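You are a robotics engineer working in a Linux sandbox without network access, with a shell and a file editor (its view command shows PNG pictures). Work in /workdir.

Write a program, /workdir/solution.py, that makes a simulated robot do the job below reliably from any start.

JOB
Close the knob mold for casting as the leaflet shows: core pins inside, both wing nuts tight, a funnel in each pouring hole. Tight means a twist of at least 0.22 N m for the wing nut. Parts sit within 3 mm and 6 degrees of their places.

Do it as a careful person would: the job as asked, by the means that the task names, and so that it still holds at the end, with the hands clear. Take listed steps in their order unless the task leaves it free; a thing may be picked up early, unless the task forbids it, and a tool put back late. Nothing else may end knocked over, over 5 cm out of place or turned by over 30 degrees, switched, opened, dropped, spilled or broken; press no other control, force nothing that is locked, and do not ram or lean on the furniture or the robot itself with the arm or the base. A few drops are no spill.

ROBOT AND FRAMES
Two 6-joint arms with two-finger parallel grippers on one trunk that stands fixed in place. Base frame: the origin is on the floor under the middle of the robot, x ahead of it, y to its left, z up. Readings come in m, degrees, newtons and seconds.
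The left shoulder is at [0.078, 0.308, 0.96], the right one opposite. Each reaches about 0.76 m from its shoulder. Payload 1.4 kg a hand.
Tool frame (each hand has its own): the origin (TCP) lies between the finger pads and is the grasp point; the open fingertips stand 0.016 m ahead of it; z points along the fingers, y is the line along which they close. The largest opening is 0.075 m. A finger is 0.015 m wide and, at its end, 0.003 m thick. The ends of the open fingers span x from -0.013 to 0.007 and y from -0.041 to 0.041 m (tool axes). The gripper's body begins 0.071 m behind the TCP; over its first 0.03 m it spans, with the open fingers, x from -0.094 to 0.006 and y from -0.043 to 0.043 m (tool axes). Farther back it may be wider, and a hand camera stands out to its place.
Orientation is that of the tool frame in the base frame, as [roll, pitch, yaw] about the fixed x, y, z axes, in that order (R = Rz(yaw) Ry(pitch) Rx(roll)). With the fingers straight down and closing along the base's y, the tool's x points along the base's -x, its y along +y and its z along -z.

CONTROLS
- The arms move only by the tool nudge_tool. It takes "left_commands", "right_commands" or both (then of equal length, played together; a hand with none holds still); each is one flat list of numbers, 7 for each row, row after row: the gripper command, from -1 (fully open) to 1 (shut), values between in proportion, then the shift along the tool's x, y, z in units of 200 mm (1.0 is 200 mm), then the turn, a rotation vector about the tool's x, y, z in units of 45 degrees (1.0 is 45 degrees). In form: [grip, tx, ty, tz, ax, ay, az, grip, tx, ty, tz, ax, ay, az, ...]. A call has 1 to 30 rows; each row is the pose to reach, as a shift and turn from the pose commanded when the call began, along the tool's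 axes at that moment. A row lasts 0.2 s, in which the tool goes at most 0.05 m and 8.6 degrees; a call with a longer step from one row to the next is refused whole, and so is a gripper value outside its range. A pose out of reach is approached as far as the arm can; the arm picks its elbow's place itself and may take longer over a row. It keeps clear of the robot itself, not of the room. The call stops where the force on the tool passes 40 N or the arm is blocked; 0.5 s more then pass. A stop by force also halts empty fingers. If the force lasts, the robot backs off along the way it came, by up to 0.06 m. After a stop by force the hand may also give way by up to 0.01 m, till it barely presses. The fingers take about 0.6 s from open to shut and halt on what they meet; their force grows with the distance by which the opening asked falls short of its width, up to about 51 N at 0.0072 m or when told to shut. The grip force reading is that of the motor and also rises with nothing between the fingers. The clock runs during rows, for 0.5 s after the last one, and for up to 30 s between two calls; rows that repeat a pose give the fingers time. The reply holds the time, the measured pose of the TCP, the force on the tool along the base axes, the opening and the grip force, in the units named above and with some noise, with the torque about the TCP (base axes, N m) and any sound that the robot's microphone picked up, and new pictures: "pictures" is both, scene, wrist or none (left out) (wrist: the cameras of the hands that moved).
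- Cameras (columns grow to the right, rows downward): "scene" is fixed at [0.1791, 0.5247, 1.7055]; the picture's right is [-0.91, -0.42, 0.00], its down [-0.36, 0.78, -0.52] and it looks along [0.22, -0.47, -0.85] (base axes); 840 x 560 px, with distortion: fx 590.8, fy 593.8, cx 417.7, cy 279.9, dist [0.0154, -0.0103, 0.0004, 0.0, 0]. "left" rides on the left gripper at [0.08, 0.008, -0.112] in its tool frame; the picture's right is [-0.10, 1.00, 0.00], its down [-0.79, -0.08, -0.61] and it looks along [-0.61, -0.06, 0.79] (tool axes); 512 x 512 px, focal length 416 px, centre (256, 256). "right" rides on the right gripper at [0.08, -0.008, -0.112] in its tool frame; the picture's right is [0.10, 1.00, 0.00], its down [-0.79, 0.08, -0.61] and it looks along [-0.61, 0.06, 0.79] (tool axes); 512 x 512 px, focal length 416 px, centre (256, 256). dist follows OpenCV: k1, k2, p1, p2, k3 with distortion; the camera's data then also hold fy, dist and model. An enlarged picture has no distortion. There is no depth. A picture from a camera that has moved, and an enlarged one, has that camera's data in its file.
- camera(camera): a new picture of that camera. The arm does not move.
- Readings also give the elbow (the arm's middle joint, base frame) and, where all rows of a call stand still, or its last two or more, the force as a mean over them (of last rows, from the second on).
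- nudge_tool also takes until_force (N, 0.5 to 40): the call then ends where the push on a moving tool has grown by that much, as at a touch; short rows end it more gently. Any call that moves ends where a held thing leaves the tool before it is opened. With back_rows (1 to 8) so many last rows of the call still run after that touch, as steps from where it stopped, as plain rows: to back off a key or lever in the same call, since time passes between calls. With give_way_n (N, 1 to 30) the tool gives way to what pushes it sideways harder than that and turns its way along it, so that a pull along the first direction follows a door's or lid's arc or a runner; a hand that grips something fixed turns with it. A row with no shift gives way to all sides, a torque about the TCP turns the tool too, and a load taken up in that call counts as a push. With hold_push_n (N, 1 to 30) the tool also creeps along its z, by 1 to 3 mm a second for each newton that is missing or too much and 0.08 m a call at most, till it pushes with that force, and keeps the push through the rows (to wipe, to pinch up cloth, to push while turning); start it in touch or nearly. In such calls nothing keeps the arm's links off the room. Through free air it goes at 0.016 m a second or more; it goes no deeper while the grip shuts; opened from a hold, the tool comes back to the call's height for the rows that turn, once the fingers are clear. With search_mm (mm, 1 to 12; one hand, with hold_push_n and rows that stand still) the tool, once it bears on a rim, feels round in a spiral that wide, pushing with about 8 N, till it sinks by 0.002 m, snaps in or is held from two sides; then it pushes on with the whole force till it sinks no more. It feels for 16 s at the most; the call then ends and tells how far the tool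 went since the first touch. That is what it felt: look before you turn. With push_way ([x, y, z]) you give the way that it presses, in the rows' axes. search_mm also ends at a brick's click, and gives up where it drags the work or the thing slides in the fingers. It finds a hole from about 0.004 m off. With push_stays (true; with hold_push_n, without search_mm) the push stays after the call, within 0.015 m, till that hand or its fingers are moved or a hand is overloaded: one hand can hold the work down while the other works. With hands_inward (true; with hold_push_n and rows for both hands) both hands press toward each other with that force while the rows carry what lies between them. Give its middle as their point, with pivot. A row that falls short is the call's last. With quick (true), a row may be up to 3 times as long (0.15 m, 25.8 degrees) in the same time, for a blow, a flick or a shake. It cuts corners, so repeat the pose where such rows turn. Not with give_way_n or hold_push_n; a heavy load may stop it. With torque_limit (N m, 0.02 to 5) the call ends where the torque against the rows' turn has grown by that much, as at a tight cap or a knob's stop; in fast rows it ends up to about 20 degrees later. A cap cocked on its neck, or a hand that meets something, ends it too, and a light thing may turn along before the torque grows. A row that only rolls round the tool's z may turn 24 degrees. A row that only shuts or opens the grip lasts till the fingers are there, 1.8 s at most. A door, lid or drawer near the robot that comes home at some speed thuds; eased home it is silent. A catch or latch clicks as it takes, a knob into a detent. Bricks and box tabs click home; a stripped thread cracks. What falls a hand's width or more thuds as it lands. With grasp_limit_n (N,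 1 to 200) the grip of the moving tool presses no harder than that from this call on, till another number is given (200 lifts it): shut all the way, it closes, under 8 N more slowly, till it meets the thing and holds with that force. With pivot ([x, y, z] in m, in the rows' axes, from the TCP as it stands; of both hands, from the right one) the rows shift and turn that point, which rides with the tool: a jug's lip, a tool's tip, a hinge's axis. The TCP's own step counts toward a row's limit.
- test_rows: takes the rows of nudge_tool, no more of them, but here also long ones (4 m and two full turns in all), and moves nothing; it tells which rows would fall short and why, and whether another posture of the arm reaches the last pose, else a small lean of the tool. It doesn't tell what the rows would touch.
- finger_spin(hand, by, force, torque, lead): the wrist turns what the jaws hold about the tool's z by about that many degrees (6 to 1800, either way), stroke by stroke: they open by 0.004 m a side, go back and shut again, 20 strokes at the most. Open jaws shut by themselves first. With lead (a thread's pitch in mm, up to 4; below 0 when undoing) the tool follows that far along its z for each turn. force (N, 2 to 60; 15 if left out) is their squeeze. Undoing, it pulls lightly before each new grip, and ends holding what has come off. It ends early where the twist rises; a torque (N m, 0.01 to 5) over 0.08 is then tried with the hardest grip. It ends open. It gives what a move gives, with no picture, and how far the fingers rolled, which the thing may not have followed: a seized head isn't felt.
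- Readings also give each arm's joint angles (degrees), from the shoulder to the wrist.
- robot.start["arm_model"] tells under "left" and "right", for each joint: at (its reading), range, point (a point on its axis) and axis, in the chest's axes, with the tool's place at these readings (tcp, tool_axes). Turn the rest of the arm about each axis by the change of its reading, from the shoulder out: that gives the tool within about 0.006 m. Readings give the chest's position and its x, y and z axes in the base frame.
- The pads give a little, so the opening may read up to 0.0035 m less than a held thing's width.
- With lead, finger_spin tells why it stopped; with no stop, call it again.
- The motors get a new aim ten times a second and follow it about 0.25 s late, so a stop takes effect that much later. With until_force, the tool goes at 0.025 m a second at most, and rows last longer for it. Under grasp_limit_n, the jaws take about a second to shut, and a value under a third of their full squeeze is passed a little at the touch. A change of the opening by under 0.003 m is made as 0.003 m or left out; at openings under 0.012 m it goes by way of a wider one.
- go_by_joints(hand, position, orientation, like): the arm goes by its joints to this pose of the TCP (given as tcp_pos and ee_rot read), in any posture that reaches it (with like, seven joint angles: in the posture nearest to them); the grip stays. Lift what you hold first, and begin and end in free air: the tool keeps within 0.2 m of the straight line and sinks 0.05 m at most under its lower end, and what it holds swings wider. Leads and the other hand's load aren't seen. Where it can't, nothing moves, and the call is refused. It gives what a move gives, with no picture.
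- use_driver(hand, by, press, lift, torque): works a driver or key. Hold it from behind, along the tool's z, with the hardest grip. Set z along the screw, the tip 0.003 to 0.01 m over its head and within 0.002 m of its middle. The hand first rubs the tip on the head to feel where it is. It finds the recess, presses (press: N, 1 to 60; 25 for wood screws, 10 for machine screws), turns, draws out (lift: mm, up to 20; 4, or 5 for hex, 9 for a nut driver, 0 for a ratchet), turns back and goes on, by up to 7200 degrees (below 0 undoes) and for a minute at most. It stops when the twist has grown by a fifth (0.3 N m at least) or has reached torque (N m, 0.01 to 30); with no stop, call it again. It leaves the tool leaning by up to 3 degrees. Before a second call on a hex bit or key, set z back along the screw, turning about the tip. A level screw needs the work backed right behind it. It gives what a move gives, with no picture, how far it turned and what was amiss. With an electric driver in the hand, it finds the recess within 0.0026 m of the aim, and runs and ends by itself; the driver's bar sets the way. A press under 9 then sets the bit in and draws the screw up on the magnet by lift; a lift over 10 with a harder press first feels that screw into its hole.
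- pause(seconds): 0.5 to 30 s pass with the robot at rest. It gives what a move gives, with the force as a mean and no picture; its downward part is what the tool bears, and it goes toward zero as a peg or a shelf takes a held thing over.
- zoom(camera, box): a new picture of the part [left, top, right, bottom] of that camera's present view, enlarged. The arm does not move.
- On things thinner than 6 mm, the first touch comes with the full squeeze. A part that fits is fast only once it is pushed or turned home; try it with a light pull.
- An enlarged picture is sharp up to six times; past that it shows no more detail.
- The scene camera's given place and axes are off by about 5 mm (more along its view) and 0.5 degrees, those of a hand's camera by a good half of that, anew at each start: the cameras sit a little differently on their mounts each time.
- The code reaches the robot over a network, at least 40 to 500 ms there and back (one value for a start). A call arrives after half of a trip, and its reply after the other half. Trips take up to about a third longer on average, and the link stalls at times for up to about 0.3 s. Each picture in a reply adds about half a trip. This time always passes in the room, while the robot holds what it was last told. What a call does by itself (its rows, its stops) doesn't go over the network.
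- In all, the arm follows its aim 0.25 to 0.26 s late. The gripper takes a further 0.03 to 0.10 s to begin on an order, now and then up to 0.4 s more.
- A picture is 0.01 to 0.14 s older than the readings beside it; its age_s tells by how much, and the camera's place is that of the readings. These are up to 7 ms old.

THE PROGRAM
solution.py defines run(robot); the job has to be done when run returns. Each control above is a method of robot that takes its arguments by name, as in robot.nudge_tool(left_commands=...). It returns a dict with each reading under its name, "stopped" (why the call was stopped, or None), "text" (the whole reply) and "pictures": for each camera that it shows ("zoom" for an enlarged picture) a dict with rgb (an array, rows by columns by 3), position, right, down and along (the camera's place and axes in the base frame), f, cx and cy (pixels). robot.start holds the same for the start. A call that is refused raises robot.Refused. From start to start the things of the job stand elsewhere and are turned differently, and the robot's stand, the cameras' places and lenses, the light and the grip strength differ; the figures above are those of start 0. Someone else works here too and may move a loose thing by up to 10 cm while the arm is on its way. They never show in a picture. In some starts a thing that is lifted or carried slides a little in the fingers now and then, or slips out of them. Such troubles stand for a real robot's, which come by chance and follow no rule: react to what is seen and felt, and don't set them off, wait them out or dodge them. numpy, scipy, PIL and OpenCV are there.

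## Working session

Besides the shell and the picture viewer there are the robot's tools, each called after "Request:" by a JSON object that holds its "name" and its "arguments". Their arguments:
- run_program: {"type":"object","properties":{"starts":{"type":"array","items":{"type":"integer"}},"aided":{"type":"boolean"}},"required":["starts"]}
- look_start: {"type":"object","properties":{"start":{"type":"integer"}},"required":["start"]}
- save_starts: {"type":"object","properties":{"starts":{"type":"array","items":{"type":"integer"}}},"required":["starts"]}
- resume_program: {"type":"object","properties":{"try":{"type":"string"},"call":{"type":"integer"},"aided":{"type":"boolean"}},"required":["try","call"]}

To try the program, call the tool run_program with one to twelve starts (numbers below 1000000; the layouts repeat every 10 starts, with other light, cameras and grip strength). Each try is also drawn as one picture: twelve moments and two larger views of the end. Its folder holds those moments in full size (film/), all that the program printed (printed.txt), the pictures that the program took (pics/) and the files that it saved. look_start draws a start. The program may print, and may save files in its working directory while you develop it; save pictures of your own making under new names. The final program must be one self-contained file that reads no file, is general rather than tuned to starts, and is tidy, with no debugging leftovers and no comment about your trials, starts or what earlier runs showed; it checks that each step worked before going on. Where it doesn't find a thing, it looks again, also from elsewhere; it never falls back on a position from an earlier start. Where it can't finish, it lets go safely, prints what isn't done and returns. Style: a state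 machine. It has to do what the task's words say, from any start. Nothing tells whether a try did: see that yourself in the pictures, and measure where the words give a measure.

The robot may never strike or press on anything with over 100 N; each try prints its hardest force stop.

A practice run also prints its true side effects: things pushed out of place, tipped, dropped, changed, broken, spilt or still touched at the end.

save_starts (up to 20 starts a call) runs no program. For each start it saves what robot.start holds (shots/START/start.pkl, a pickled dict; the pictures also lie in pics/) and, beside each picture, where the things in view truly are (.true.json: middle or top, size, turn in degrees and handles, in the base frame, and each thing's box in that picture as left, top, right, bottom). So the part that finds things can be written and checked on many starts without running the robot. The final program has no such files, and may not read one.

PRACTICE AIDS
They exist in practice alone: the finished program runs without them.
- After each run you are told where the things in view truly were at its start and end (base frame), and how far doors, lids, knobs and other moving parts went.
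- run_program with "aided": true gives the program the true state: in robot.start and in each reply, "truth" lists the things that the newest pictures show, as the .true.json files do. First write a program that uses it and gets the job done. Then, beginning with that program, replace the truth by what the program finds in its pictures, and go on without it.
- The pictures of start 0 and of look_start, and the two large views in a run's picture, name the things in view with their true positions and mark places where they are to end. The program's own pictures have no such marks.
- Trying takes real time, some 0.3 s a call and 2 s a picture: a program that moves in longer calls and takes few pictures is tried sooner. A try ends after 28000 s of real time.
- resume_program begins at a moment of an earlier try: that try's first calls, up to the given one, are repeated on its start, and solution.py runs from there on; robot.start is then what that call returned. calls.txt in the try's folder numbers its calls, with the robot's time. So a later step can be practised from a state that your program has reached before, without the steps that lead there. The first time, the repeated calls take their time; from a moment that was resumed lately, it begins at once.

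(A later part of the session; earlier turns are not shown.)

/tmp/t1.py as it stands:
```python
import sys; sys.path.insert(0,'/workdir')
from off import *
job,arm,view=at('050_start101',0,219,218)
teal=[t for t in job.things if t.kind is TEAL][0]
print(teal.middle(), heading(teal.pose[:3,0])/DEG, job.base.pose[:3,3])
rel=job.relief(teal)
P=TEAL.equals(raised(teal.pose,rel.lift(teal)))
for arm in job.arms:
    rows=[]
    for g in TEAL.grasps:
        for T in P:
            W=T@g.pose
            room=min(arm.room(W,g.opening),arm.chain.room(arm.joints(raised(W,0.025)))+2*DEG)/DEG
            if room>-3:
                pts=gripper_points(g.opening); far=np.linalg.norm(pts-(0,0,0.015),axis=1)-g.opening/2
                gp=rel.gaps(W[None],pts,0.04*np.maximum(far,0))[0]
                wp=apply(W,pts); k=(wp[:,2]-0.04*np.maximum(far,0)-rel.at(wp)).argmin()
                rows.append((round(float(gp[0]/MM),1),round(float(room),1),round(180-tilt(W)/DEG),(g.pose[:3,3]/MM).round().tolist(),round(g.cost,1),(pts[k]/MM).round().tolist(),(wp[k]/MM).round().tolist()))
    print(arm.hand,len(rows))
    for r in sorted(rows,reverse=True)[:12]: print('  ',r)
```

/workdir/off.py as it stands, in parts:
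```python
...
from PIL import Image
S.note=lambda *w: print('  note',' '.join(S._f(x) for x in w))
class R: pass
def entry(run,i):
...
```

```bash
cd /workdir && sed -i 's/^class R: pass/class R: Refused=KeyboardInterrupt/; s/S.note=lambda \*w: print/S.note=lambda *w,when=True: when and print/' off.py && grep -n "class R\b\|class R:" *.py | head; OMP_NUM_THREADS=1 python3 /tmp/t1.py
```

```text
an4.py:5:class R: pass
mkset.py:3:class R: pass
off.py:8:class R: Refused=KeyboardInterrupt
sv.py:16:    class R: start=s['start']
texam.py:8:class R: pass
[0.67 0.05 0.76] 37.05679329663496 [0.53 0.04 0.75]
left 559
   (13.4, -1.0, 29, [40.0, -2.0, 25.0], 8.8, [6.0, -41.0, 15.0], [737.0, 57.0, 753.0])
   (13.3, -1.0, 44, [39.0, -2.0, 24.0], 7.4, [6.0, -40.0, 15.0], [735.0, 55.0, 753.0])
   (13.3, -1.0, 44, [38.0, -1.0, 24.0], 6.0, [6.0, -38.0, 15.0], [730.0, 54.0, 753.0])
   (13.3, -1.0, 37, [39.0, -1.0, 24.0], 6.0, [6.0, -38.0, 15.0], [729.0, 53.0, 753.0])
   (13.3, -1.0, 37, [39.0, -2.0, 25.0], 7.4, [6.0, -40.0, 15.0], [734.0, 55.0, 753.0])
   (13.3, -1.0, 29, [40.0, -1.0, 24.0], 6.0, [6.0, -38.0, 15.0], [728.0, 52.0, 753.0])
   (13.3, -1.0, 29, [40.0, -2.0, 25.0], 7.4, [6.0, -40.0, 15.0], [733.0, 54.0, 753.0])
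   (13.3, -1.0, 23, [41.0, -1.0, 25.0], 6.0, [6.0, -38.0, 15.0], [727.0, 51.0, 753.0])
   (13.2, -1.0, 37, [18.0, -2.0, 25.0], 5.9, [6.0, -40.0, 15.0], [717.0, 42.0, 753.0])
   (13.2, -1.0, 29, [19.0, -2.0, 25.0], 7.3, [6.0, -41.0, 15.0], [720.0, 44.0, 753.0])
   (13.2, -1.0, 29, [19.0, -2.0, 25.0], 5.9, [6.0, -40.0, 15.0], [716.0, 41.0, 753.0])
   (13.1, -1.0, 37, [18.0, -1.0, 24.0], 4.5, [6.0, -38.0, 15.0], [712.0, 40.0, 753.0])
right 413
   (13.4, -1.4, 29, [40.0, -2.0, 25.0], 8.8, [6.0, -41.0, 15.0], [737.0, 57.0, 753.0])
   (13.3, -1.4, 44, [39.0, -2.0, 24.0], 7.4, [6.0, -40.0, 15.0], [735.0, 55.0, 753.0])
   (13.3, -1.4, 44, [38.0, -1.0, 24.0], 6.0, [6.0, -38.0, 15.0], [730.0, 54.0, 753.0])
   (13.3, -1.4, 37, [39.0, -1.0, 24.0], 6.0, [6.0, -38.0, 15.0], [729.0, 53.0, 753.0])
   (13.3, -1.4, 37, [39.0, -2.0, 25.0], 7.4, [6.0, -40.0, 15.0], [734.0, 55.0, 753.0])
   (13.3, -1.4, 29, [40.0, -1.0, 24.0], 6.0, [6.0, -38.0, 15.0], [728.0, 52.0, 753.0])
   (13.3, -1.4, 29, [40.0, -2.0, 25.0], 7.4, [6.0, -40.0, 15.0], [733.0, 54.0, 753.0])
   (13.3, -1.4, 23, [41.0, -1.0, 25.0], 6.0, [6.0, -38.0, 15.0], [727.0, 51.0, 753.0])
   (13.2, -1.4, 37, [18.0, -2.0, 25.0], 5.9, [6.0, -40.0, 15.0], [717.0, 42.0, 753.0])
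   (13.2, -1.4, 29, [19.0, -2.0, 25.0], 7.3, [6.0, -41.0, 15.0], [720.0, 44.0, 753.0])
   (13.2, -1.4, 29, [19.0, -2.0, 25.0], 5.9, [6.0, -40.0, 15.0], [716.0, 41.0, 753.0])
   (13.1, -1.4, 37, [18.0, -1.0, 24.0], 4.5, [6.0, -38.0, 15.0], [712.0, 40.0, 753.0])
```

```bash
cd /workdir && ls && wc -l src/* && cat mk.sh && cat main.py
```

```text
an1.py
an2.py
an3.py
an4.py
cmdtrail.py
dbg.pkl
dev.py
devkit.py
dims.py
ed.py
exkeep.pkl
exset.pkl
final.py
fitdims.py
head.txt
lay.py
lay2.py
layouts.pkl
lg.sh
lgs.sh
m1.py
m10.py
m11.py
m2.py
m3.py
m4.py
m4lib.py
m5.py
m6.py
m6lib.py
m7.py
m8.py
m9.py
m9lib.py
main.py
mk.sh
mkset.py
mlib.py
mont.py
off.py
pic.py
pics
plot.py
pnp.pkl
pnp.py
probe.py
replay.py
rp
runs
shots
sol_044.py
solution.py
src
src_044
src_046
src_047
src_049
src_050
start0
sv.py
t.py
texam.pkl
texam.py
texam2.py
tfind.py
tfind2.py
tp.py
tplan.py
tplan2.py
tr.py
trail.pkl
trb.py
v
x_sing.py
   103 src/a_geo.py
   150 src/b_shape.py
   130 src/c_parts.py
   214 src/d_view.py
   165 src/e_kinds.py
    94 src/f_kin.py
   214 src/g_arm.py
   104 src/h_room.py
   144 src/i_plan.py
   286 src/k_cell.py
   229 src/l_find.py
   366 src/n_bench.py
   158 src/p_nuts.py
   224 src/q_job.py
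  2581 total
#!/bin/bash
cd /workdir && cat src/[a-y]_*.py devkit.py mlib.py "$@" > solution.py && python3 -c "import solution"
_run=Job.run
def _wrap(name):
    f=getattr(Job,name)
    def g(self):
        save(self,'c%d'%_T['calls']) if name in('do_choose',) and not _T.get('replay') else None
        return f(self)
    setattr(Job,name,g)
_wrap('do_choose')
def run(robot):
    robot=Spy(robot)
    if RESUME: job=restore(robot,RESUME); job.state=State.CHOOSE; job.run()
    else: Job(robot).run()
    note('END')
RESUME=None
```

```bash
cd /workdir && cat src/n_bench.py src/p_nuts.py
```

```text
# ---------------------------------------------------------------- handling the parts

def upright(kind, T, goal):
    """The pose at a goal that is turned least from T, among those that look the same."""
    if kind.round or kind is NUT:
        return frame(aligning(T[:3, 2], goal[:3, 2]) @ T[:3, :3], goal[:3, 3])
    return min(goal @ kind.twins, key=lambda G: norm(gap(G, T)[3:]))


class Insertion:
    """The steps by which a held part is put into its seat."""

    STUD = stud_shape()

    def __init__(self, bench, leg):
        self.bench, self.arm, self.turned = bench, leg.arm, leg.end
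        self.kind = leg.arm.load[0].kind
        self.seat = min(bench.free_seats(self.kind), key=lambda S: norm(gap(bench.base.pose @ S, leg.end)[:2]))
        self.entry, self.tries = self.kind.entry, 0
        self.sides = self.arm.sides(self.tool(self.entry))

    def place(self, height):
        return upright(self.kind, self.turned, self.bench.base.pose @ self.seat) @ shift(z=height)

    def tool(self, height):
        return self.place(height) @ inv(self.arm.load[1])

    def miss(self):
        return gap(self.arm.pose() @ self.arm.load[1], self.place(0))

    def survey(self):
        """See the seat past the held part, from near by."""
        bench, arm, T = self.bench, self.arm, self.tool(self.entry)
        if self.kind.small:
            there = raised(T, 32 * MM)
        else:
            rise = MAT_Z + 0.125 - self.place(self.entry)[2, 3]
            there = max((shift(*(T[:3, 1] * side + rise * EZ)) @ T for side in (-0.05, 0.05)), key=arm.room)
        bench.travel(arm, raised(there, 0.012))
        arm.stroke(there, self.sides, 12 * MM)
        bench.look(arm, True)
        if self.kind is NUT:
            self.spot_stud()
        if min(arm.room(self.tool(0)), arm.room(self.tool(self.entry + 20 * MM))) < -3 * DEG:
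            raise Setback(f'the {self.kind.name} has turned in the fingers')
        if not self.kind.small:
            bench.travel(arm, self.tool(self.entry + 25 * MM))
        arm.aim_gain[:] = 0.8

    def spot_stud(self):
        """The plate has play on the studs, so the stud itself is measured."""
        bench = self.bench
        foot = bench.base.pose @ shift(*self.seat[:2, 3])
        around = apply(foot, [(x, x, 0.083 + z) for x in (-0.02, 0.02) for z in (-0.02, 0.02)])
        view = bench.screen(self.arm.picture(around), bench.base)
        fit = best_of(fit_pose([view], self.STUD, foot @ shift(x, y), spread((1, 1, 0.01), 0.01), MM, None, foot)
                      for x, y in product((-0.7 * MM, 0, 0.7 * MM), repeat=2))
        note('stud', fit.support, fit.count, gap(fit.pose, foot))
        trace('stud', view, [(self.STUD, fit.pose), (bench.mold(), bench.base.pose)])
        if fit.support > 0.5 and norm(gap(fit.pose, foot)[:2]) < 2 * MM:
            self.seat = shift(*(inv(bench.base.pose) @ fit.pose)[:2, 3], self.seat[2, 3])

    def gauge(self, gain):
        """A small part that bears on the rim tells how far from the camera it is held."""
        arm = self.arm
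        thing, hold = arm.load
        ray = unit(thing.pose[:3, 3] - (arm.pose() @ arm.mount)[:3, 3])
        deeper = gain * np.clip(self.miss()[2] - self.entry, -4 * MM, 4 * MM) / -ray[2]
        arm.load = thing, inv(arm.pose()) @ shift(*(deeper * ray)) @ arm.pose() @ hold

    def touch_rim(self):
        self.arm.stroke(self.tool(self.entry - 5 * MM) @ shift(y=5 * MM), self.sides, 25 * MM, free=False)
        self.bench.look(self.arm)
        note('gauge', self.miss(), self.arm.value('ft_force').tolist())
        self.gauge(1.0)

    def hover(self, most):
        """Come down to just over the entry, till that repeats well."""
        for count in range(most):
            self.arm.stroke(self.tool(self.entry + 3 * MM), self.sides)
            self.bench.look(self.arm)
            note('hover', self.miss())
            if norm(self.miss()[:2]) < (0.9 if count else 0.5) * MM:
                break

    def enter(self):
        """Lower the part into its guide, with each try a little farther off the aim. Tells whether it is in."""
        arm = self.arm
        aim, inside = self.entry - np.array((9, 4.2) if self.entry > 8 * MM else (6, 2.2)) * MM
        aside = 0.5 * MM * np.sqrt(max(self.tries - 1, 0)) * np.array([np.cos(2.4 * self.tries), np.sin(2.4 * self.tries)])
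        self.tries += 1
        arm.stroke(shift(*aside) @ self.tool(aim), self.sides, self.entry + 20 * MM - aim, free=False)
        note('down', self.miss(), arm.value('ft_force').tolist())
        if self.miss()[2] > inside - 1.2 * MM:
            self.bench.look(arm)
            note('seen', self.miss())
        height = self.miss()[2]
        if height > inside + MM and self.kind.small:
            self.gauge(0.6)
        return height <= inside

    def press(self):
        """Push the part home; the plate is let go just short, with the fingertips clear of the half beneath it."""
        end = 3 * MM if self.kind is PLATE else -7 * MM
        self.arm.glide(shift(*self.miss()[:2]) @ self.tool(end), 5 * MM, free=False)
        note('seat', self.miss(), self.arm.value('ft_force').tolist())


class Bench(Finder):
    """Taking parts up, carrying them and putting them in."""

    def __init__(self, robot):
        super().__init__(robot)
        self.grasped = []       # arm and pose of the tool for each grasp so far; they aren't liked a second time
        self.lost_at = None

    def lose(self, thing):
        self.things.remove(thing)
        self.lost_at = thing.middle()

    # -- planning

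    def relief_ahead(self, thing, kinds):
        """The relief without a thing, as it will be once the parts of some kinds are in their seats."""
        return self.relief(thing, more=[Thing(kind, self.base.pose @ seat) for kind in kinds for seat in self.free_seats(kind)])

    def source(self, thing, relief):
        """The station at which a resting thing is taken up. A grasp that was tried before costs more."""
        station = Station(self.arms, relief, thing.kind.grasps, thing.kind.equals(raised(thing.pose, relief.lift(thing))))
        if not thing.kind.small and self.on_mold(thing.middle()):       # the shut fingers must not catch the part beneath
            for costs, tools in zip(station.costs, station.tools):
                costs[np.isinf(relief.crowding(tools, thing.kind.grasps[0].width))] = np.inf
        for arm, T in self.grasped:
            tools = station.tools[self.arms.index(arm)]
            alike = np.linalg.norm(tools[:, :3, :3] - T[:3, :3], axis=(1, 2)) < 0.25
            station.costs[self.arms.index(arm)] += 2 * (alike & (np.linalg.norm(tools[:, :3, 3] - T[:3, 3], axis=1) < 0.015))
        return station

    def toil(self, thing, relief):
        """The cost of the best way to take a thing up."""
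        return (self.source(thing, relief).costs + [grasp.cost for grasp in thing.kind.grasps]).min()

    def goal(self, kind, relief, grasps, slack=0.0):
        """The station at which a kind of part is let go in one of its seats."""
        poses = [self.base.pose @ seat @ twin for seat in self.free_seats(kind) for twin in (PIN if kind is NUT else kind).twins]
        slack += {PLATE: 12, PIN: -1}.get(kind, 4) * MM
        station = Station(self.arms, relief, grasps, poses, slack=slack, rise=kind.entry + 20 * MM)
        station.costs[:, [not grasp.final for grasp in grasps]] = np.inf
        return station

    def plan_taking(self, things):
        """The first leg for the handiest of some resting things, or None."""
        options = []
        for thing in things:
            now, later = self.relief(thing), self.relief_ahead(thing, PARTS[:PARTS.index(thing.kind)])
            source, goal = self.source(thing, now), self.goal(thing.kind, later, thing.kind.grasps)
            costs = source.costs + [grasp.cost for grasp in thing.kind.grasps]
            if np.isfinite(costs.min()):
                options.append((min((costs + goal.costs).min(), costs.min() + 20), thing, now.lift(thing), later, source, goal))
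        for _, thing, lift, relief, source, goal in sorted(options, key=lambda option: option[0]):
            kind = thing.kind
            leg = plan_carry(self.arms, relief, kind, kind.grasps, source.costs, goal, kind is self.due())
            if leg:
                note('plan', kind.name, leg.arm.hand, leg.cost, leg.final, 'w', leg.grasp.width, 'lean put', 180 - tilt(leg.end @ leg.grasp.pose) / DEG, 'part tilt', tilt(leg.end) / DEG)
                leg.thing = thing
                leg.start = raised(source.parts[self.arms.index(leg.arm), kind.grasps.index(leg.grasp)], -lift)
                return leg
        return None

    def plan_onward(self, leg):
        """A leg toward the seat for a thing as it truly sits in the fingers, or None."""
        (thing, hold), relief = leg.arm.load, self.relief()
        grasps = [*thing.kind.grasps, Grasp(inv(hold), leg.grasp.width, leg.grasp.opening)]
        outset = np.full((2, len(grasps)), np.inf)
        outset[self.arms.index(leg.arm), -1] = 0
        return plan_carry(self.arms, relief, thing.kind, grasps, outset, self.goal(thing.kind, relief, grasps, 1.5 * MM), True)

    # -- taking up and letting go

    def approach(self, leg):
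        """Go over a thing and look at it. Returns where to close the fingers, or None if the plan no longer fits."""
        arm, thing, pose, kind = leg.arm, leg.thing, leg.start, leg.thing.kind
        arm.grip = 1 - 2 * leg.grasp.opening / 0.075
        self.travel(arm, raised(pose @ leg.grasp.pose, 0.05))
        if not self.spot(arm, thing, 0.02):
            self.lose(thing)
            raise Setback(f'the {kind.name} is not where it was')
        now = min(kind.equals(thing.pose), key=lambda P: norm(gap(P, pose)[3:]))
        if kind.round and tilt(thing.pose) < 25 * DEG:
            now = upright(kind, pose, thing.pose)
        change = gap(now @ shift(*kind.middle), pose @ shift(*kind.middle))
        note('approach', change, 'lean', 180 - tilt(now @ leg.grasp.pose) / DEG)
        if norm(change[:2]) > 12 * MM or norm(change[3:]) > 10 * DEG or arm.room(now @ leg.grasp.pose) < DEG:
            return None
        thing.pose = now if kind.round else min(thing.pose @ kind.twins, key=lambda P: norm(gap(P, now)[3:]))
        return now @ leg.grasp.pose

    def straddle(self, leg, T):
        """Bring the open fingers round a thing. A low grasp is surest with the tips touching down."""
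        arm, relief = leg.arm, self.relief(leg.thing)
        low = relief.gaps(raised(T, relief.lift(leg.thing))[None], gripper_points(leg.grasp.opening))[0, 0] < 3 * MM
        arm.glide(raised(T, 0.03))
        arm.reach(raised(T, 7 * MM * low), 1.5 * MM)
        if low:
            arm.glide(raised(T, -2 * MM), 4 * MM, free=False)
        miss = gap(arm.pose(), T)
        note('straddle', low, miss, arm.value('ft_force').tolist())
        if norm(miss[:2]) > 4.5 * MM or abs(miss[2]) > (6.5 if low else 4.5) * MM:
            raise Setback(f'the fingers did not get to the {leg.thing.kind.name}')

    def take(self, leg, T):
        arm, thing = leg.arm, leg.thing
        self.grasped.append((arm, T))
        self.straddle(leg, T)
        arm.set_opening(0)
        note('closed', arm.opening(), arm.value('finger_force'), gap(arm.pose(), T))
        if not leg.grasp.holds(arm.opening()):
            arm.set_opening(max(leg.grasp.opening, arm.opening() + 6 * MM))
            raise Setback(f'the fingers missed the {thing.kind.name}')
        hold = inv(arm.pose()) @ thing.pose
        hold[1, 3] -= (inv(arm.pose()) @ T)[1, 3]
        arm.load = thing, hold
        arm.aim_gain[:] = 0.8
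        arm.glide(raised(arm.pose(), 0.05))
        thing.pose = arm.pose() @ hold
        if leg.grasp.rough:
            return
        view = self.screen(arm.picture(thing.corners(8 * MM)))
        seen = self.spot_load(arm, view, True)
        trace('load', view, [(thing.shape, thing.pose)])
        if not seen:
            raise Setback(f'the {thing.kind.name} sits oddly in the fingers')

    def release(self, arm, opening):
        thing, hold = arm.load
        thing.pose, thing.shape, arm.load = arm.pose() @ hold, thing.kind.shape, None
        arm.play([arm.read()], free=False)
        arm.set_opening(opening)
        if arm.opening() < opening - 3 * MM:        # the fingertips are in a hollow, and would lift the part round it
            arm.set_opening(arm.opening() - 2 * MM)
        arm.aim_gain[:] = 0.8
        arm.glide(raised(arm.pose(), 0.045))

    def put_down(self, leg, planned):
        """Set the held thing on the mat, to be taken up anew. Where it has slid in the fingers and the arm
        can't make up for that, the tool keeps to its planned pose."""
        arm = leg.arm
        (thing, hold), relief = arm.load, self.relief()
        floor, exact = apply(leg.end, thing.kind.corners)[:, 2].min(), leg.end @ inv(hold)
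        for share in np.linspace(0, 1, 5):
            T = moved(exact, share * gap(planned, exact))
            T = raised(T, floor - apply(T @ hold, thing.kind.corners)[:, 2].min())
            if np.isfinite(strain(arm, T, leg.grasp.opening) + relief.crowding(raised(T, 3 * MM)[None], leg.grasp.opening)):
                break
        self.travel(arm, raised(T, 0.03))
        arm.glide(raised(T, 0.008))
        arm.glide(raised(T, -0.004), 4 * MM, free=False)
        note('relay', share, gap(arm.pose(), T), arm.value('ft_force').tolist())
        self.release(arm, leg.grasp.opening)
        if tilt(thing.pose) < 40 * DEG:
            thing.pose = frame(levelled(thing.pose)[:3, :3], (*thing.pose[:2, 3], floor))
        if not self.spot(arm, thing, 0.02):
            self.lose(thing)

    def put_back(self, leg):
        """Set the held thing down where it was taken up."""
        self.put_down(Leg(leg.arm, leg.grasp, leg.start, False, 0), self.grasped[-1][1])

    def push(self, thing):
        """Shove a thing that can't be taken where it lies. Tells whether there was a way to do so."""
        plan = plan_push(self.arms, self.relief(thing), self.relief(), thing)
        if plan is None:
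            return False
        arm, first, last = plan
        arm.grip = 1.0
        self.travel(arm, raised(first, 0.05))
        before = thing.middle()
        note('push', thing.kind.name, arm.hand, (before / MM).round().tolist(), gap(last, first), 180 - tilt(first) / DEG)
        if not self.spot(arm, thing, 0.02):
            self.lose(thing)
        elif norm((thing.middle() - before)[:2]) < 10 * MM:
            first, last = (shift(*(thing.middle() - before)[:2]) @ T for T in (first, last))
            arm.glide(raised(first, 0.02))
            arm.reach(first, 1.5 * MM, 2)
            arm.glide(last, 6 * MM, free=False)
            arm.glide(shift(*(8 * MM * unit(gap(first, last)[:3]))) @ arm.pose(), 6 * MM)
            arm.glide(raised(arm.pose(), 0.05))
            thing.pose = shift(*(gap(last, first)[:2] * 0.7)) @ thing.pose
            self.lose(thing)
        return True

    # -- putting in

    def look(self, arm, afresh=False):
        """Measure the held thing and the mold in the same pictures."""
        thing, hold = arm.load
        thing.pose = arm.pose() @ hold
        views = [self.screen(arm.picture())]
        if thing.kind.small:
            views.append(self.screen(arm.picture(thing.corners(14 * MM))))
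        if not self.spot_load(arm, views[-1]):
            raise Setback(f'the {thing.kind.name} sits oddly in the fingers')
        seen = not afresh and self.spot_mold(views, 0, 1) or self.spot_mold(views, 0.015)
        trace('look', views[-1], [(thing.shape, thing.pose), (self.mold(), self.base.pose)])
        if not seen and (afresh or thing.kind.small):
            raise Setback('the mold is not where it was')
        return views[-1]

    def insert(self, leg):
        """Bring the held thing over its seat, lower it into its guide and press it home. Returns that seat."""
        job = Insertion(self, leg)
        for attempt in range(4):
            job.survey()
            if job.kind is NUT and not attempt:
                job.touch_rim()
            for hovers in (3, 1, 1, 1):
                job.hover(hovers)
                if job.enter():
                    job.press()
                    self.release(leg.arm, leg.grasp.opening)
                    return inv(self.base.pose) @ job.place(0)
            leg.arm.glide(raised(leg.arm.pose(), 0.02), 8 * MM)
        raise Setback(f'the {job.kind.name} does not go in')

    def check_seat(self, thing, seat, arm=None):
        """Look at a thing that was let go at a seat, and note it as seated if it is. The hand that let go of a small
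        one may judge alone; otherwise it takes views from two sides."""
        kind, views, eyes = thing.kind, [], []
        thing.seat, thing.pose = None, self.base.pose @ seat
        fit, sits = best_of([]), False
        for count in range(int(arm is None or not kind.small), 4):
            if count:
                arm = self.overlook(thing.middle(), self.relief(), 0.24, eyes) or self.find_mold()
            fresh = [arm.picture()] + ([arm.picture(thing.corners(0.02))] if kind.small else [])
            eyes.append(fresh[0].pose[:3, 3])
            before = self.base.pose
            if not self.spot_mold(fresh, 0.015):
                continue
            place = thing.pose = self.base.pose @ seat
            for view in views:
                view.carry(self.base.pose @ inv(before))
            views.append(self.screen(fresh[-1]))
            starts = [place] + [T for view in views
                                for _, T in search_pose(view, kind.shape, [place], 6 * MM, thing, level=False)]
            prior = spread((1, 1, 2), 3) if kind.small and len(views) == 1 else spread(3, 3)
            fit = best_of(fit_pose(views, kind.shape, T, prior, 3 * MM, thing, place) for T in starts)
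            if not kind.small:
                level = fit_pose(views, kind.shape, place, spread((3, 3, 0.1), (0.02, 0.02, 3), place[:3, :3]), 2 * MM, thing)
                note('   level', level.support, fit.support, gap(fit.pose, place))
                fit = level if level.support > max(0.7, fit.support - 0.12) else fit
            off = inv(place) @ fit.pose
            note('PLACED', kind.name, len(views), fit.support, fit.count, gap(off, np.eye(4)))
            trace('placed', views[-1], [(kind.shape, fit.pose), (self.mold(), self.base.pose)])
            sits = norm(off[:2, 3]) < 3.5 * MM and off[2, 3] < 2.5 * MM and tilt(off) < (6 if kind.small else 1.5) * DEG
            if sits and fit.support > 0.6 and (kind.small or len(views) > 1):
                break
        if fit.support < 0.5 or not likely(views[-1], kind, fit.pose):
            self.lose(thing)
            raise Setback(f'the {kind.name} did not stay in its place')
        if not sits:
            thing.pose = fit.pose
            raise Setback(f'the {kind.name} does not sit right')
        thing.seat = seat if kind.small else seat @ flat(off)
        thing.pose = self.base.pose @ thing.seat


# ---------------------------------------------------------------- turning the wing nuts

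class Fitter(Bench):
    """Turns a nut with both fingertips, a little apart, against its wings: half a turn to a stroke."""

    ROLLS = np.arange(105, -106, -15)
    FINE = 8            # steps of a slow stroke from one roll to the next
    STEP = 15 * DEG / FINE
    PITCH = 1.25 * MM
    LOWEST = PLATE.seats[0][2, 3] + PLATE_TOP * MM
    THREADED = NUT.seats[0][2, 3] - 3 * MM
    TWIST = 0.5         # N m; up to 0.2 of that is the friction of wrist and fingertips, and 0.22 counts as tight

    def __init__(self, robot):
        super().__init__(robot)
        self.run_in = set()     # nuts that are down at the plate
        self.snug = set()       # nuts that have begun to resist

    def circuit(self, arm, nut, height):
        """Poses for a stroke with the fingertips at a height, leaning outward as far as the arm needs; None if it can't."""
        centre = apply(self.base.pose, (*nut.seat[:2, 3], height))
        out = unit((centre - arm.chain.foot) * (1, 1, 0))
        poses = np.array([[shift(*centre) @ turn(np.cross(out, EZ), lean * DEG) @ tool_turn(heading(out) / DEG + roll)
                           @ shift(3 * MM, 0, -15 * MM) for lean in range(0, 37, 2)] for roll in self.ROLLS])
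        room = np.minimum(arm.room(poses), arm.room(raised(poses, 0.02)) + 2 * DEG) / DEG
        cost = np.where(room > 4, np.maximum(9 - room, 0) + 1.2 * np.arange(poses.shape[1]), np.inf)
        return poses[np.arange(len(poses)), cost.argmin(1)] if np.isfinite(cost).any(1).all() else None

    def visit(self, nut):
        """Bring the better placed hand over a nut, and measure the nut's height and the way its wings point."""
        options = [(arm, self.circuit(arm, nut, nut.seat[2, 3] + 8 * MM)) for arm in self.arms]
        options = [(arm, poses) for arm, poses in options if poses is not None]
        if not options:
            raise Setback('a wing nut is out of reach')
        arm, poses = min(options, key=lambda option: norm(nut.pose[:2, 3] - option[0].chain.foot[:2])
                         - 0.05 * (option[0] in self.working))
        arm.grip = 1 - 2 * 0.026 / 0.075
        self.travel(arm, raised(poses[len(poses) // 2], 0.03))
        self.spot_nut(arm, nut)
        return arm

    def sight_nut(self, arm, nut):
        """A fit of a nut on its stud, in the base's frame, from where the hand is."""
        views = [arm.picture()]
        if not self.spot_mold(views, 0.02):
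            return best_of([])
        views.append(arm.picture(nut.corners(14 * MM)))
        self.spot_mold(views, 0, 1)
        turns = [nut.pose @ turn(EZ, angle * DEG) for angle in range(0, 180, 8)]
        found = search_pose(views[1], NUT.shape, turns, 5 * MM, nut, keep=5, longest=0.045)
        fit = best_of(fit_pose(views[1:], NUT.shape, T, spread((1, 1, 1), (1, 1, 8)), 2.5 * MM, nut) for _, T in found)
        on_base = inv(self.base.pose) @ fit.pose
        ray = on_base[:3, 3] - apply(inv(self.base.pose), views[1].pose[:3, 3])
        height = on_base[2, 3] + ray[2] * np.dot(nut.seat[:2, 3] - on_base[:2, 3], ray[:2]) / max(ray[:2] @ ray[:2], 1e-3)
        note('nut', fit.support, (on_base[:3, 3] / MM).round(1).tolist(), height / MM, heading(on_base[:3, 0]) / DEG)
        trace('nut', views[1], [(NUT.shape, fit.pose), (self.mold(), self.base.pose)])
        highest = self.LOWEST + 1.5 * MM if nut in self.run_in else NUT.seats[0][2, 3]
        seat = frame(flat(on_base)[:3, :3], (*nut.seat[:2, 3], np.clip(height, self.LOWEST, highest)))
        return Fit(seat, fit.support, fit.count)

    def spot_nut(self, arm, nut):
        """Measure a nut on its stud; returns how far it has been screwed on since it was last seen, within half a turn."""
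        fit = self.sight_nut(arm, nut)
        for other in (4, 10):
            poses = self.circuit(arm, nut, nut.seat[2, 3] + 8 * MM) if fit.support < 0.55 else None
            if poses is not None:
                self.travel(arm, raised(poses[other], 0.035))
                fit = best_of([fit, self.sight_nut(arm, nut)])
        if fit.support < 0.45:
            if nut.seat[2, 3] > self.THREADED:
                self.lose(nut)
            raise Setback('a wing nut is not to be seen on its stud')
        turned = wrap(heading(nut.seat[:3, 0]) - heading(fit.pose[:3, 0]), np.pi)
        nut.seat, nut.pose = fit.pose, self.base.pose @ fit.pose
        return turned

    @staticmethod
    def lag(T, nut):
        """How far the line of the fingers trails that of a nut's wings; they meet at about 55 degrees."""
        return (heading(T[:3, 1]) - heading(nut.pose[:3, 0])) % np.pi

    def engage(self, arm, nut, height):
        """Set the fingertips down behind the wings. Returns the poses of this stroke."""
        poses = self.circuit(arm, nut, height)
        if poses is None:
            raise Setback('a wing nut is out of reach')
        poses = poses[next(i for i, T in enumerate(poses) if 70 * DEG < self.lag(T, nut) < 112 * DEG):]
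        self.travel(arm, raised(poses[0], nut.seat[2, 3] + 0.03 - height))
        arm.reach(poses[0], 4 * MM, 2)
        if norm(gap(arm.pose(), poses[0])[:3]) > 7 * MM:
            note('engage', gap(arm.pose(), poses[0]))
            raise Setback('the fingers did not get round a wing nut')
        return poses

    def run_down(self, arm, nut, strokes):
        """Turn a free-running nut by so many strokes. Tells whether it has met resistance."""
        height = nut.seat[2, 3] + 8 * MM
        poses = self.engage(arm, nut, height)
        for count in range(1, strokes + 1):
            stopped = arm.play(arm.lead(arm.joints(poses[1:])), free=False, quick=True, torque_limit=0.2)
            note('stroke', count, arm.value('wrist_torque').tolist(), stopped)
            last, poses = poses[-1], self.circuit(arm, nut, height - count * self.PITCH / 2)
            if stopped or count == strokes or poses is None:
                break
            back = [last @ turn(EZ, -15 * DEG), *raised(poses[-2::-2], 0.023), raised(poses[0], 0.023)]
            arm.play(arm.lead(arm.joints(np.array(back))), quick=True)
            arm.glide(poses[0], 12 * MM)
        self.disengage(arm)
        return bool(stopped)

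    def tighten(self, arm, nut):
        """One slow stroke, pressed on from where the nut resists. Tells whether the nut came to withstand the twist,
        and how far the fingers have turned."""
        poses = self.engage(arm, nut, self.LOWEST + 8 * MM)
        path = np.array([moved(a, gap(b, a) * i / self.FINE) for a, b in zip(poses, poses[1:]) for i in range(self.FINE)])
        at, tight = len(path), False
        if nut in self.snug:
            at = int((self.lag(path[0], nut) - 66 * DEG) / self.STEP)
        elif arm.play(arm.lead(arm.joints(path[2::2])), free=False, torque_limit=0.15):
            at = max(np.linalg.norm(path[:, :3, 1] - arm.pose()[:3, 1], axis=1).argmin() - self.FINE, 0)
            note('resists', at, len(path), arm.value('wrist_torque')[2], gap(arm.pose(), path[at]))
            self.snug.add(nut)
        if nut in self.snug:
            tight, steps = self.wring(arm, raised(path[at:], -5 * MM))
            at += steps
        self.disengage(arm)
        return tight, at * self.STEP

    def wring(self, arm, path):
        """Follow a path in small steps with the fingertips bearing on the plate: that closes the mold and keeps it from
        sliding. Ends where the fingers stray. Tells whether the twist was reached, and how many poses were passed."""
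        arm.glide(path[0], free=False)
        arm.set_opening(0.021)
        at, outset = 0, None
        while at < len(path):
            stopped = arm.bear(path[at], [16] if at else [3, 8, 16])
            twist, spread_by = arm.value('wrist_torque')[2], arm.value('finger_force')
            off = apply(arm.pose(), (0, 0, 0.015)) - apply(path[at], (0, 0, 0.015))
            outset = off if outset is None else outset
            tally('%.2f/%.0f/%.0f/%.0f' % (twist, spread_by, arm.value('ft_force')[2], norm(off - outset) / MM))
            if 'force' in (stopped or '') or spread_by > 32 or norm(off - outset) > 12 * MM:
                break
            if twist > self.TWIST + 0.1 or twist > self.TWIST and spread_by > 9:
                return True, at
            at += 4 if twist < 0.22 and spread_by < 4 else 2 if twist < 0.33 else 1
        return False, at

    @staticmethod
    def disengage(arm):
        """Take the fingers off the wings and lift them clear."""
        eased = arm.pose() @ turn(EZ, -18 * DEG)
        for _ in range(3):
            arm.play(arm.lead(arm.joints(np.array([eased, raised(eased, 0.015), raised(eased, 0.035)]))), free=False)
            if arm.pose()[2, 3] > eased[2, 3] + 0.022:
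                return
        raise Setback('the fingers do not come off a wing nut')
```

```bash
cd /workdir && cat src/q_job.py
```

```text
# ---------------------------------------------------------------- the job

class State(Enum):
    CALIBRATE = auto()      # find the clamp base, and learn from it where the arms and cameras truly are
    SURVEY = auto()         # measure the board, the leaflet and the large parts
    SEARCH = auto()         # look for the parts that are missing
    CHOOSE = auto()         # decide what the leaflet, or a mishap, asks for next
    PUSH = auto()           # shove a part that can't be taken where it lies
    TAKE = auto()           # take up the chosen part
    RELAY = auto()          # set it on the mat, for a better grasp or for the other hand
    INSERT = auto()         # put it into its seat and see that it sits there
    SCREW = auto()          # run a wing nut down its stud
    TIGHTEN = auto()        # tighten both wing nuts in turn
    AUDIT = auto()          # look at the mold afresh
    RECOVER = auto()        # after a setback, get the hands free and clear
    FINISH = auto()         # park the arms and report
    END = auto()


class Job(Fitter):
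    """The state machine: each state has a method that does its work and returns the next state."""

    MOST_SETBACKS, MOST_ROUNDS = 24, 110

    def __init__(self, robot):
        super().__init__(robot)
        self.leg = self.stuck = None
        self.cleared = set()                    # loose parts that the growing mold won't hem in
        self.failed = self.trouble = None       # the state that met the last setback, and what that was
        self.setbacks = self.rounds = 0
        self.tight = self.doubted = self.audited = False
        self.mishaps = Setback, robot.Refused, ValueError, LookupError      # the last two come of degenerate fits
        self.state = State.CALIBRATE

    def run(self):
        while self.state is not State.END:
            try:
                note('>>', self.state.name)
                self.state = getattr(self, 'do_' + self.state.name.lower())()
            except self.mishaps as mishap:
                note('SETBACK', self.state.name, mishap, blame(mishap))
                self.setbacks += 1
                self.trouble = str(mishap)
                if self.state is not State.RECOVER:
                    self.failed = self.state
                self.state = State.RECOVER if self.setbacks < self.MOST_SETBACKS else State.FINISH

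    def loose(self, *kinds):
        return [thing for thing in self.things if thing.kind in kinds and thing.seat is None]

    def do_calibrate(self):
        if not any(self.find_base(x, y) for x, y in ((0.43, 0.1), (0.5, 0.0), (0.38, 0.2), (0.38, -0.1), (0.52, 0.2))):
            raise Setback('the clamp base is not to be found')
        if not all(self.learn(arm) for arm in self.arms):
            raise Setback('the clamp base is not seen well enough')
        self.place_board(self.base.pose @ turn(EZ, np.pi / 2))
        return State.SURVEY

    def do_survey(self):
        self.survey()
        return State.SEARCH

    def do_search(self):
        around, self.lost_at = self.lost_at, None
        if around is not None and self.on_mold(around, 0.05):
            self.doubted = True
            self.find_mold()
        self.search(around)
        note('found', [(t.kind.name[-4:], *(t.middle() / MM).round().astype(int).tolist(), round(tilt(t.pose) / DEG)) for t in self.loose(*PARTS)])
        kind = self.due()
        if kind and not self.loose(kind):
            self.setbacks += self.MOST_SETBACKS // 4
            raise Setback(f'a {kind.name} is not to be found')
        for thing in self.loose(kind):
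            for seat in self.free_seats(kind):
                off = inv(self.base.pose @ seat) @ thing.pose
                if norm(off[:2, 3]) < 4 * MM and abs(off[2, 3]) < 8 * MM and tilt(off) < 8 * DEG:
                    thing.seat = seat @ flat(off) if kind is NUT else seat
        return State.CHOOSE

    def do_choose(self):
        self.rounds += 1
        kind = self.due()
        strays = [thing for thing in self.loose(*PARTS) if self.on_mold(thing.middle())]
        if self.rounds > self.MOST_ROUNDS:
            return State.FINISH
        if self.lost_at is not None or kind and not self.loose(kind):
            return State.SEARCH
        if not strays:
            if self.doubted:
                return State.AUDIT
            if set(self.seated(NUT)) - self.run_in:
                return State.SCREW
            if kind in (FUNNEL, None) and not self.tight:
                return State.TIGHTEN
            if kind is None:
                return State.FINISH if self.audited else State.AUDIT
        wanted = strays or self.hemmed_in() or self.loose(kind)
        self.leg = self.plan_taking(wanted) or self.plan_taking(self.blocking(wanted))
        self.stuck = wanted[0]
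        return State.TAKE if self.leg else State.PUSH

    def hemmed_in(self):
        """A part, if there is one, that is better moved now, since the mold will stand in the way when its turn comes."""
        for thing in self.loose(*PARTS[PARTS.index(self.due()) + 1:]) if not self.seated(TEAL) else ():
            if thing not in self.cleared:
                later = self.toil(thing, self.relief_ahead(thing, PARTS[:PARTS.index(thing.kind) + thing.kind.small]))
                if thing.kind.small and later > 4.5 and later >= self.toil(thing, self.relief(thing)) + 2:
                    return [thing]
                self.cleared.add(thing)
        return []

    def blocking(self, wanted):
        """The loose parts without which one of those wanted could be taken."""
        return [other for other in self.loose(*PARTS) if other not in wanted and any(
            norm(other.middle() - thing.middle()) < 0.15
            and self.toil(thing, self.relief(thing, other)) < self.toil(thing, self.relief(thing))
            for thing in wanted)]

    def do_push(self):
        thing = self.stuck
        if not self.push(thing):
            self.cleared.add(thing)
            if thing.kind is self.due() or self.on_mold(thing.middle()):
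                self.lose(thing)
                raise Setback(f'there is no way to take the {thing.kind.name}')
        return State.CHOOSE

    def do_take(self):
        leg = self.leg
        self.audited = False
        T = self.approach(leg)
        if T is None:
            return State.CHOOSE
        self.take(leg, T)
        if not leg.final:
            return State.RELAY
        onward = self.plan_onward(leg)
        if onward is None:
            raise Setback(f'there is no way on with the {leg.thing.kind.name}')
        leg.end, leg.grasp = onward.end, onward.grasp
        return State.INSERT if onward.final else State.RELAY

    def do_relay(self):
        self.put_down(self.leg, self.leg.end @ self.leg.grasp.pose)
        return State.CHOOSE

    def do_insert(self):
        self.check_seat(self.leg.thing, self.insert(self.leg), self.leg.arm)
        return State.CHOOSE

    def do_screw(self):
        nut = next(nut for nut in self.seated(NUT) if nut not in self.run_in)
        arm = self.visit(nut)
        for _ in range(5):
            strokes = int((nut.seat[2, 3] - self.LOWEST - 0.8 * MM) / (self.PITCH / 2))
            met = strokes < 1
            if not met:
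                met = self.run_down(arm, nut, min(strokes, 6))
                self.spot_nut(arm, nut)
            if met and nut.seat[2, 3] < self.THREADED:
                self.run_in.add(nut)
                return State.CHOOSE
        if nut.seat[2, 3] > self.THREADED + 1.5 * MM:
            nut.seat = None
        raise Setback('a wing nut does not run down its stud')

    def do_tighten(self):
        """Each nut eases as the other one is turned, so they take turns till neither gives any more."""
        nuts, firm = self.seated(NUT), 0
        for count in range(48):
            nut = nuts[count % 2]
            arm = self.visit(nut)
            holds, swept = self.tighten(arm, nut)
            turned = self.spot_nut(arm, nut)
            note('tighten', arm.hand, holds, swept / DEG, turned / DEG, tally())
            firm = firm + 1 if holds and abs(turned) < 10 * DEG and swept < 130 * DEG else 0
            if firm == len(nuts):
                self.tight = True
                return State.CHOOSE
        raise Setback('the wing nuts do not get tight')

    def do_audit(self):
        """Check the uppermost parts in the mold: these are the ones that a mishap can have shifted."""
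        self.find_mold()
        for thing in next((things for things in map(self.seated, PARTS[::-1]) if things), []):
            if thing.kind is NUT:
                self.visit(thing)
            else:
                self.check_seat(thing, thing.seat)
        self.doubted, self.audited = False, True
        return State.CHOOSE

    def do_recover(self):
        for arm in self.arms:
            if arm.load:
                arm.set_opening(0)
                if arm.opening() < 2 * MM:
                    (thing, hold), arm.load = arm.load, None
                    thing.pose, thing.shape = arm.pose() @ hold, thing.kind.shape
                    self.lose(thing)
            if arm.pose()[2, 3] < MAT_Z + 0.125:
                arm.glide(raised(arm.pose(), 0.045))
            if arm.load:
                self.put_back(self.leg)
        self.doubted |= self.failed in (State.INSERT, State.SCREW, State.TIGHTEN)
        return self.failed if self.failed in (State.CALIBRATE, State.SURVEY) else State.CHOOSE

    def do_finish(self):
        for arm in sorted(self.arms, key=lambda arm: arm not in self.working):
            for step in (lambda: arm.load and self.put_back(self.leg), lambda: self.park(arm)):
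                try:
                    step()
                except self.mishaps as mishap:
                    self.trouble, arm.load = str(mishap), None
        undone = [f'{len(self.free_seats(kind))} x {kind.name} not in place' for kind in PARTS if self.free_seats(kind)]
        undone += [] if self.tight else ['wing nuts not tight']
        if undone:
            print(f'Not done: {", ".join(undone)}. Last trouble: {self.trouble}.')
        else:
            print('The mold is closed: core pins inside, both wing nuts tight, a funnel in each pouring hole.')
        return State.END
```

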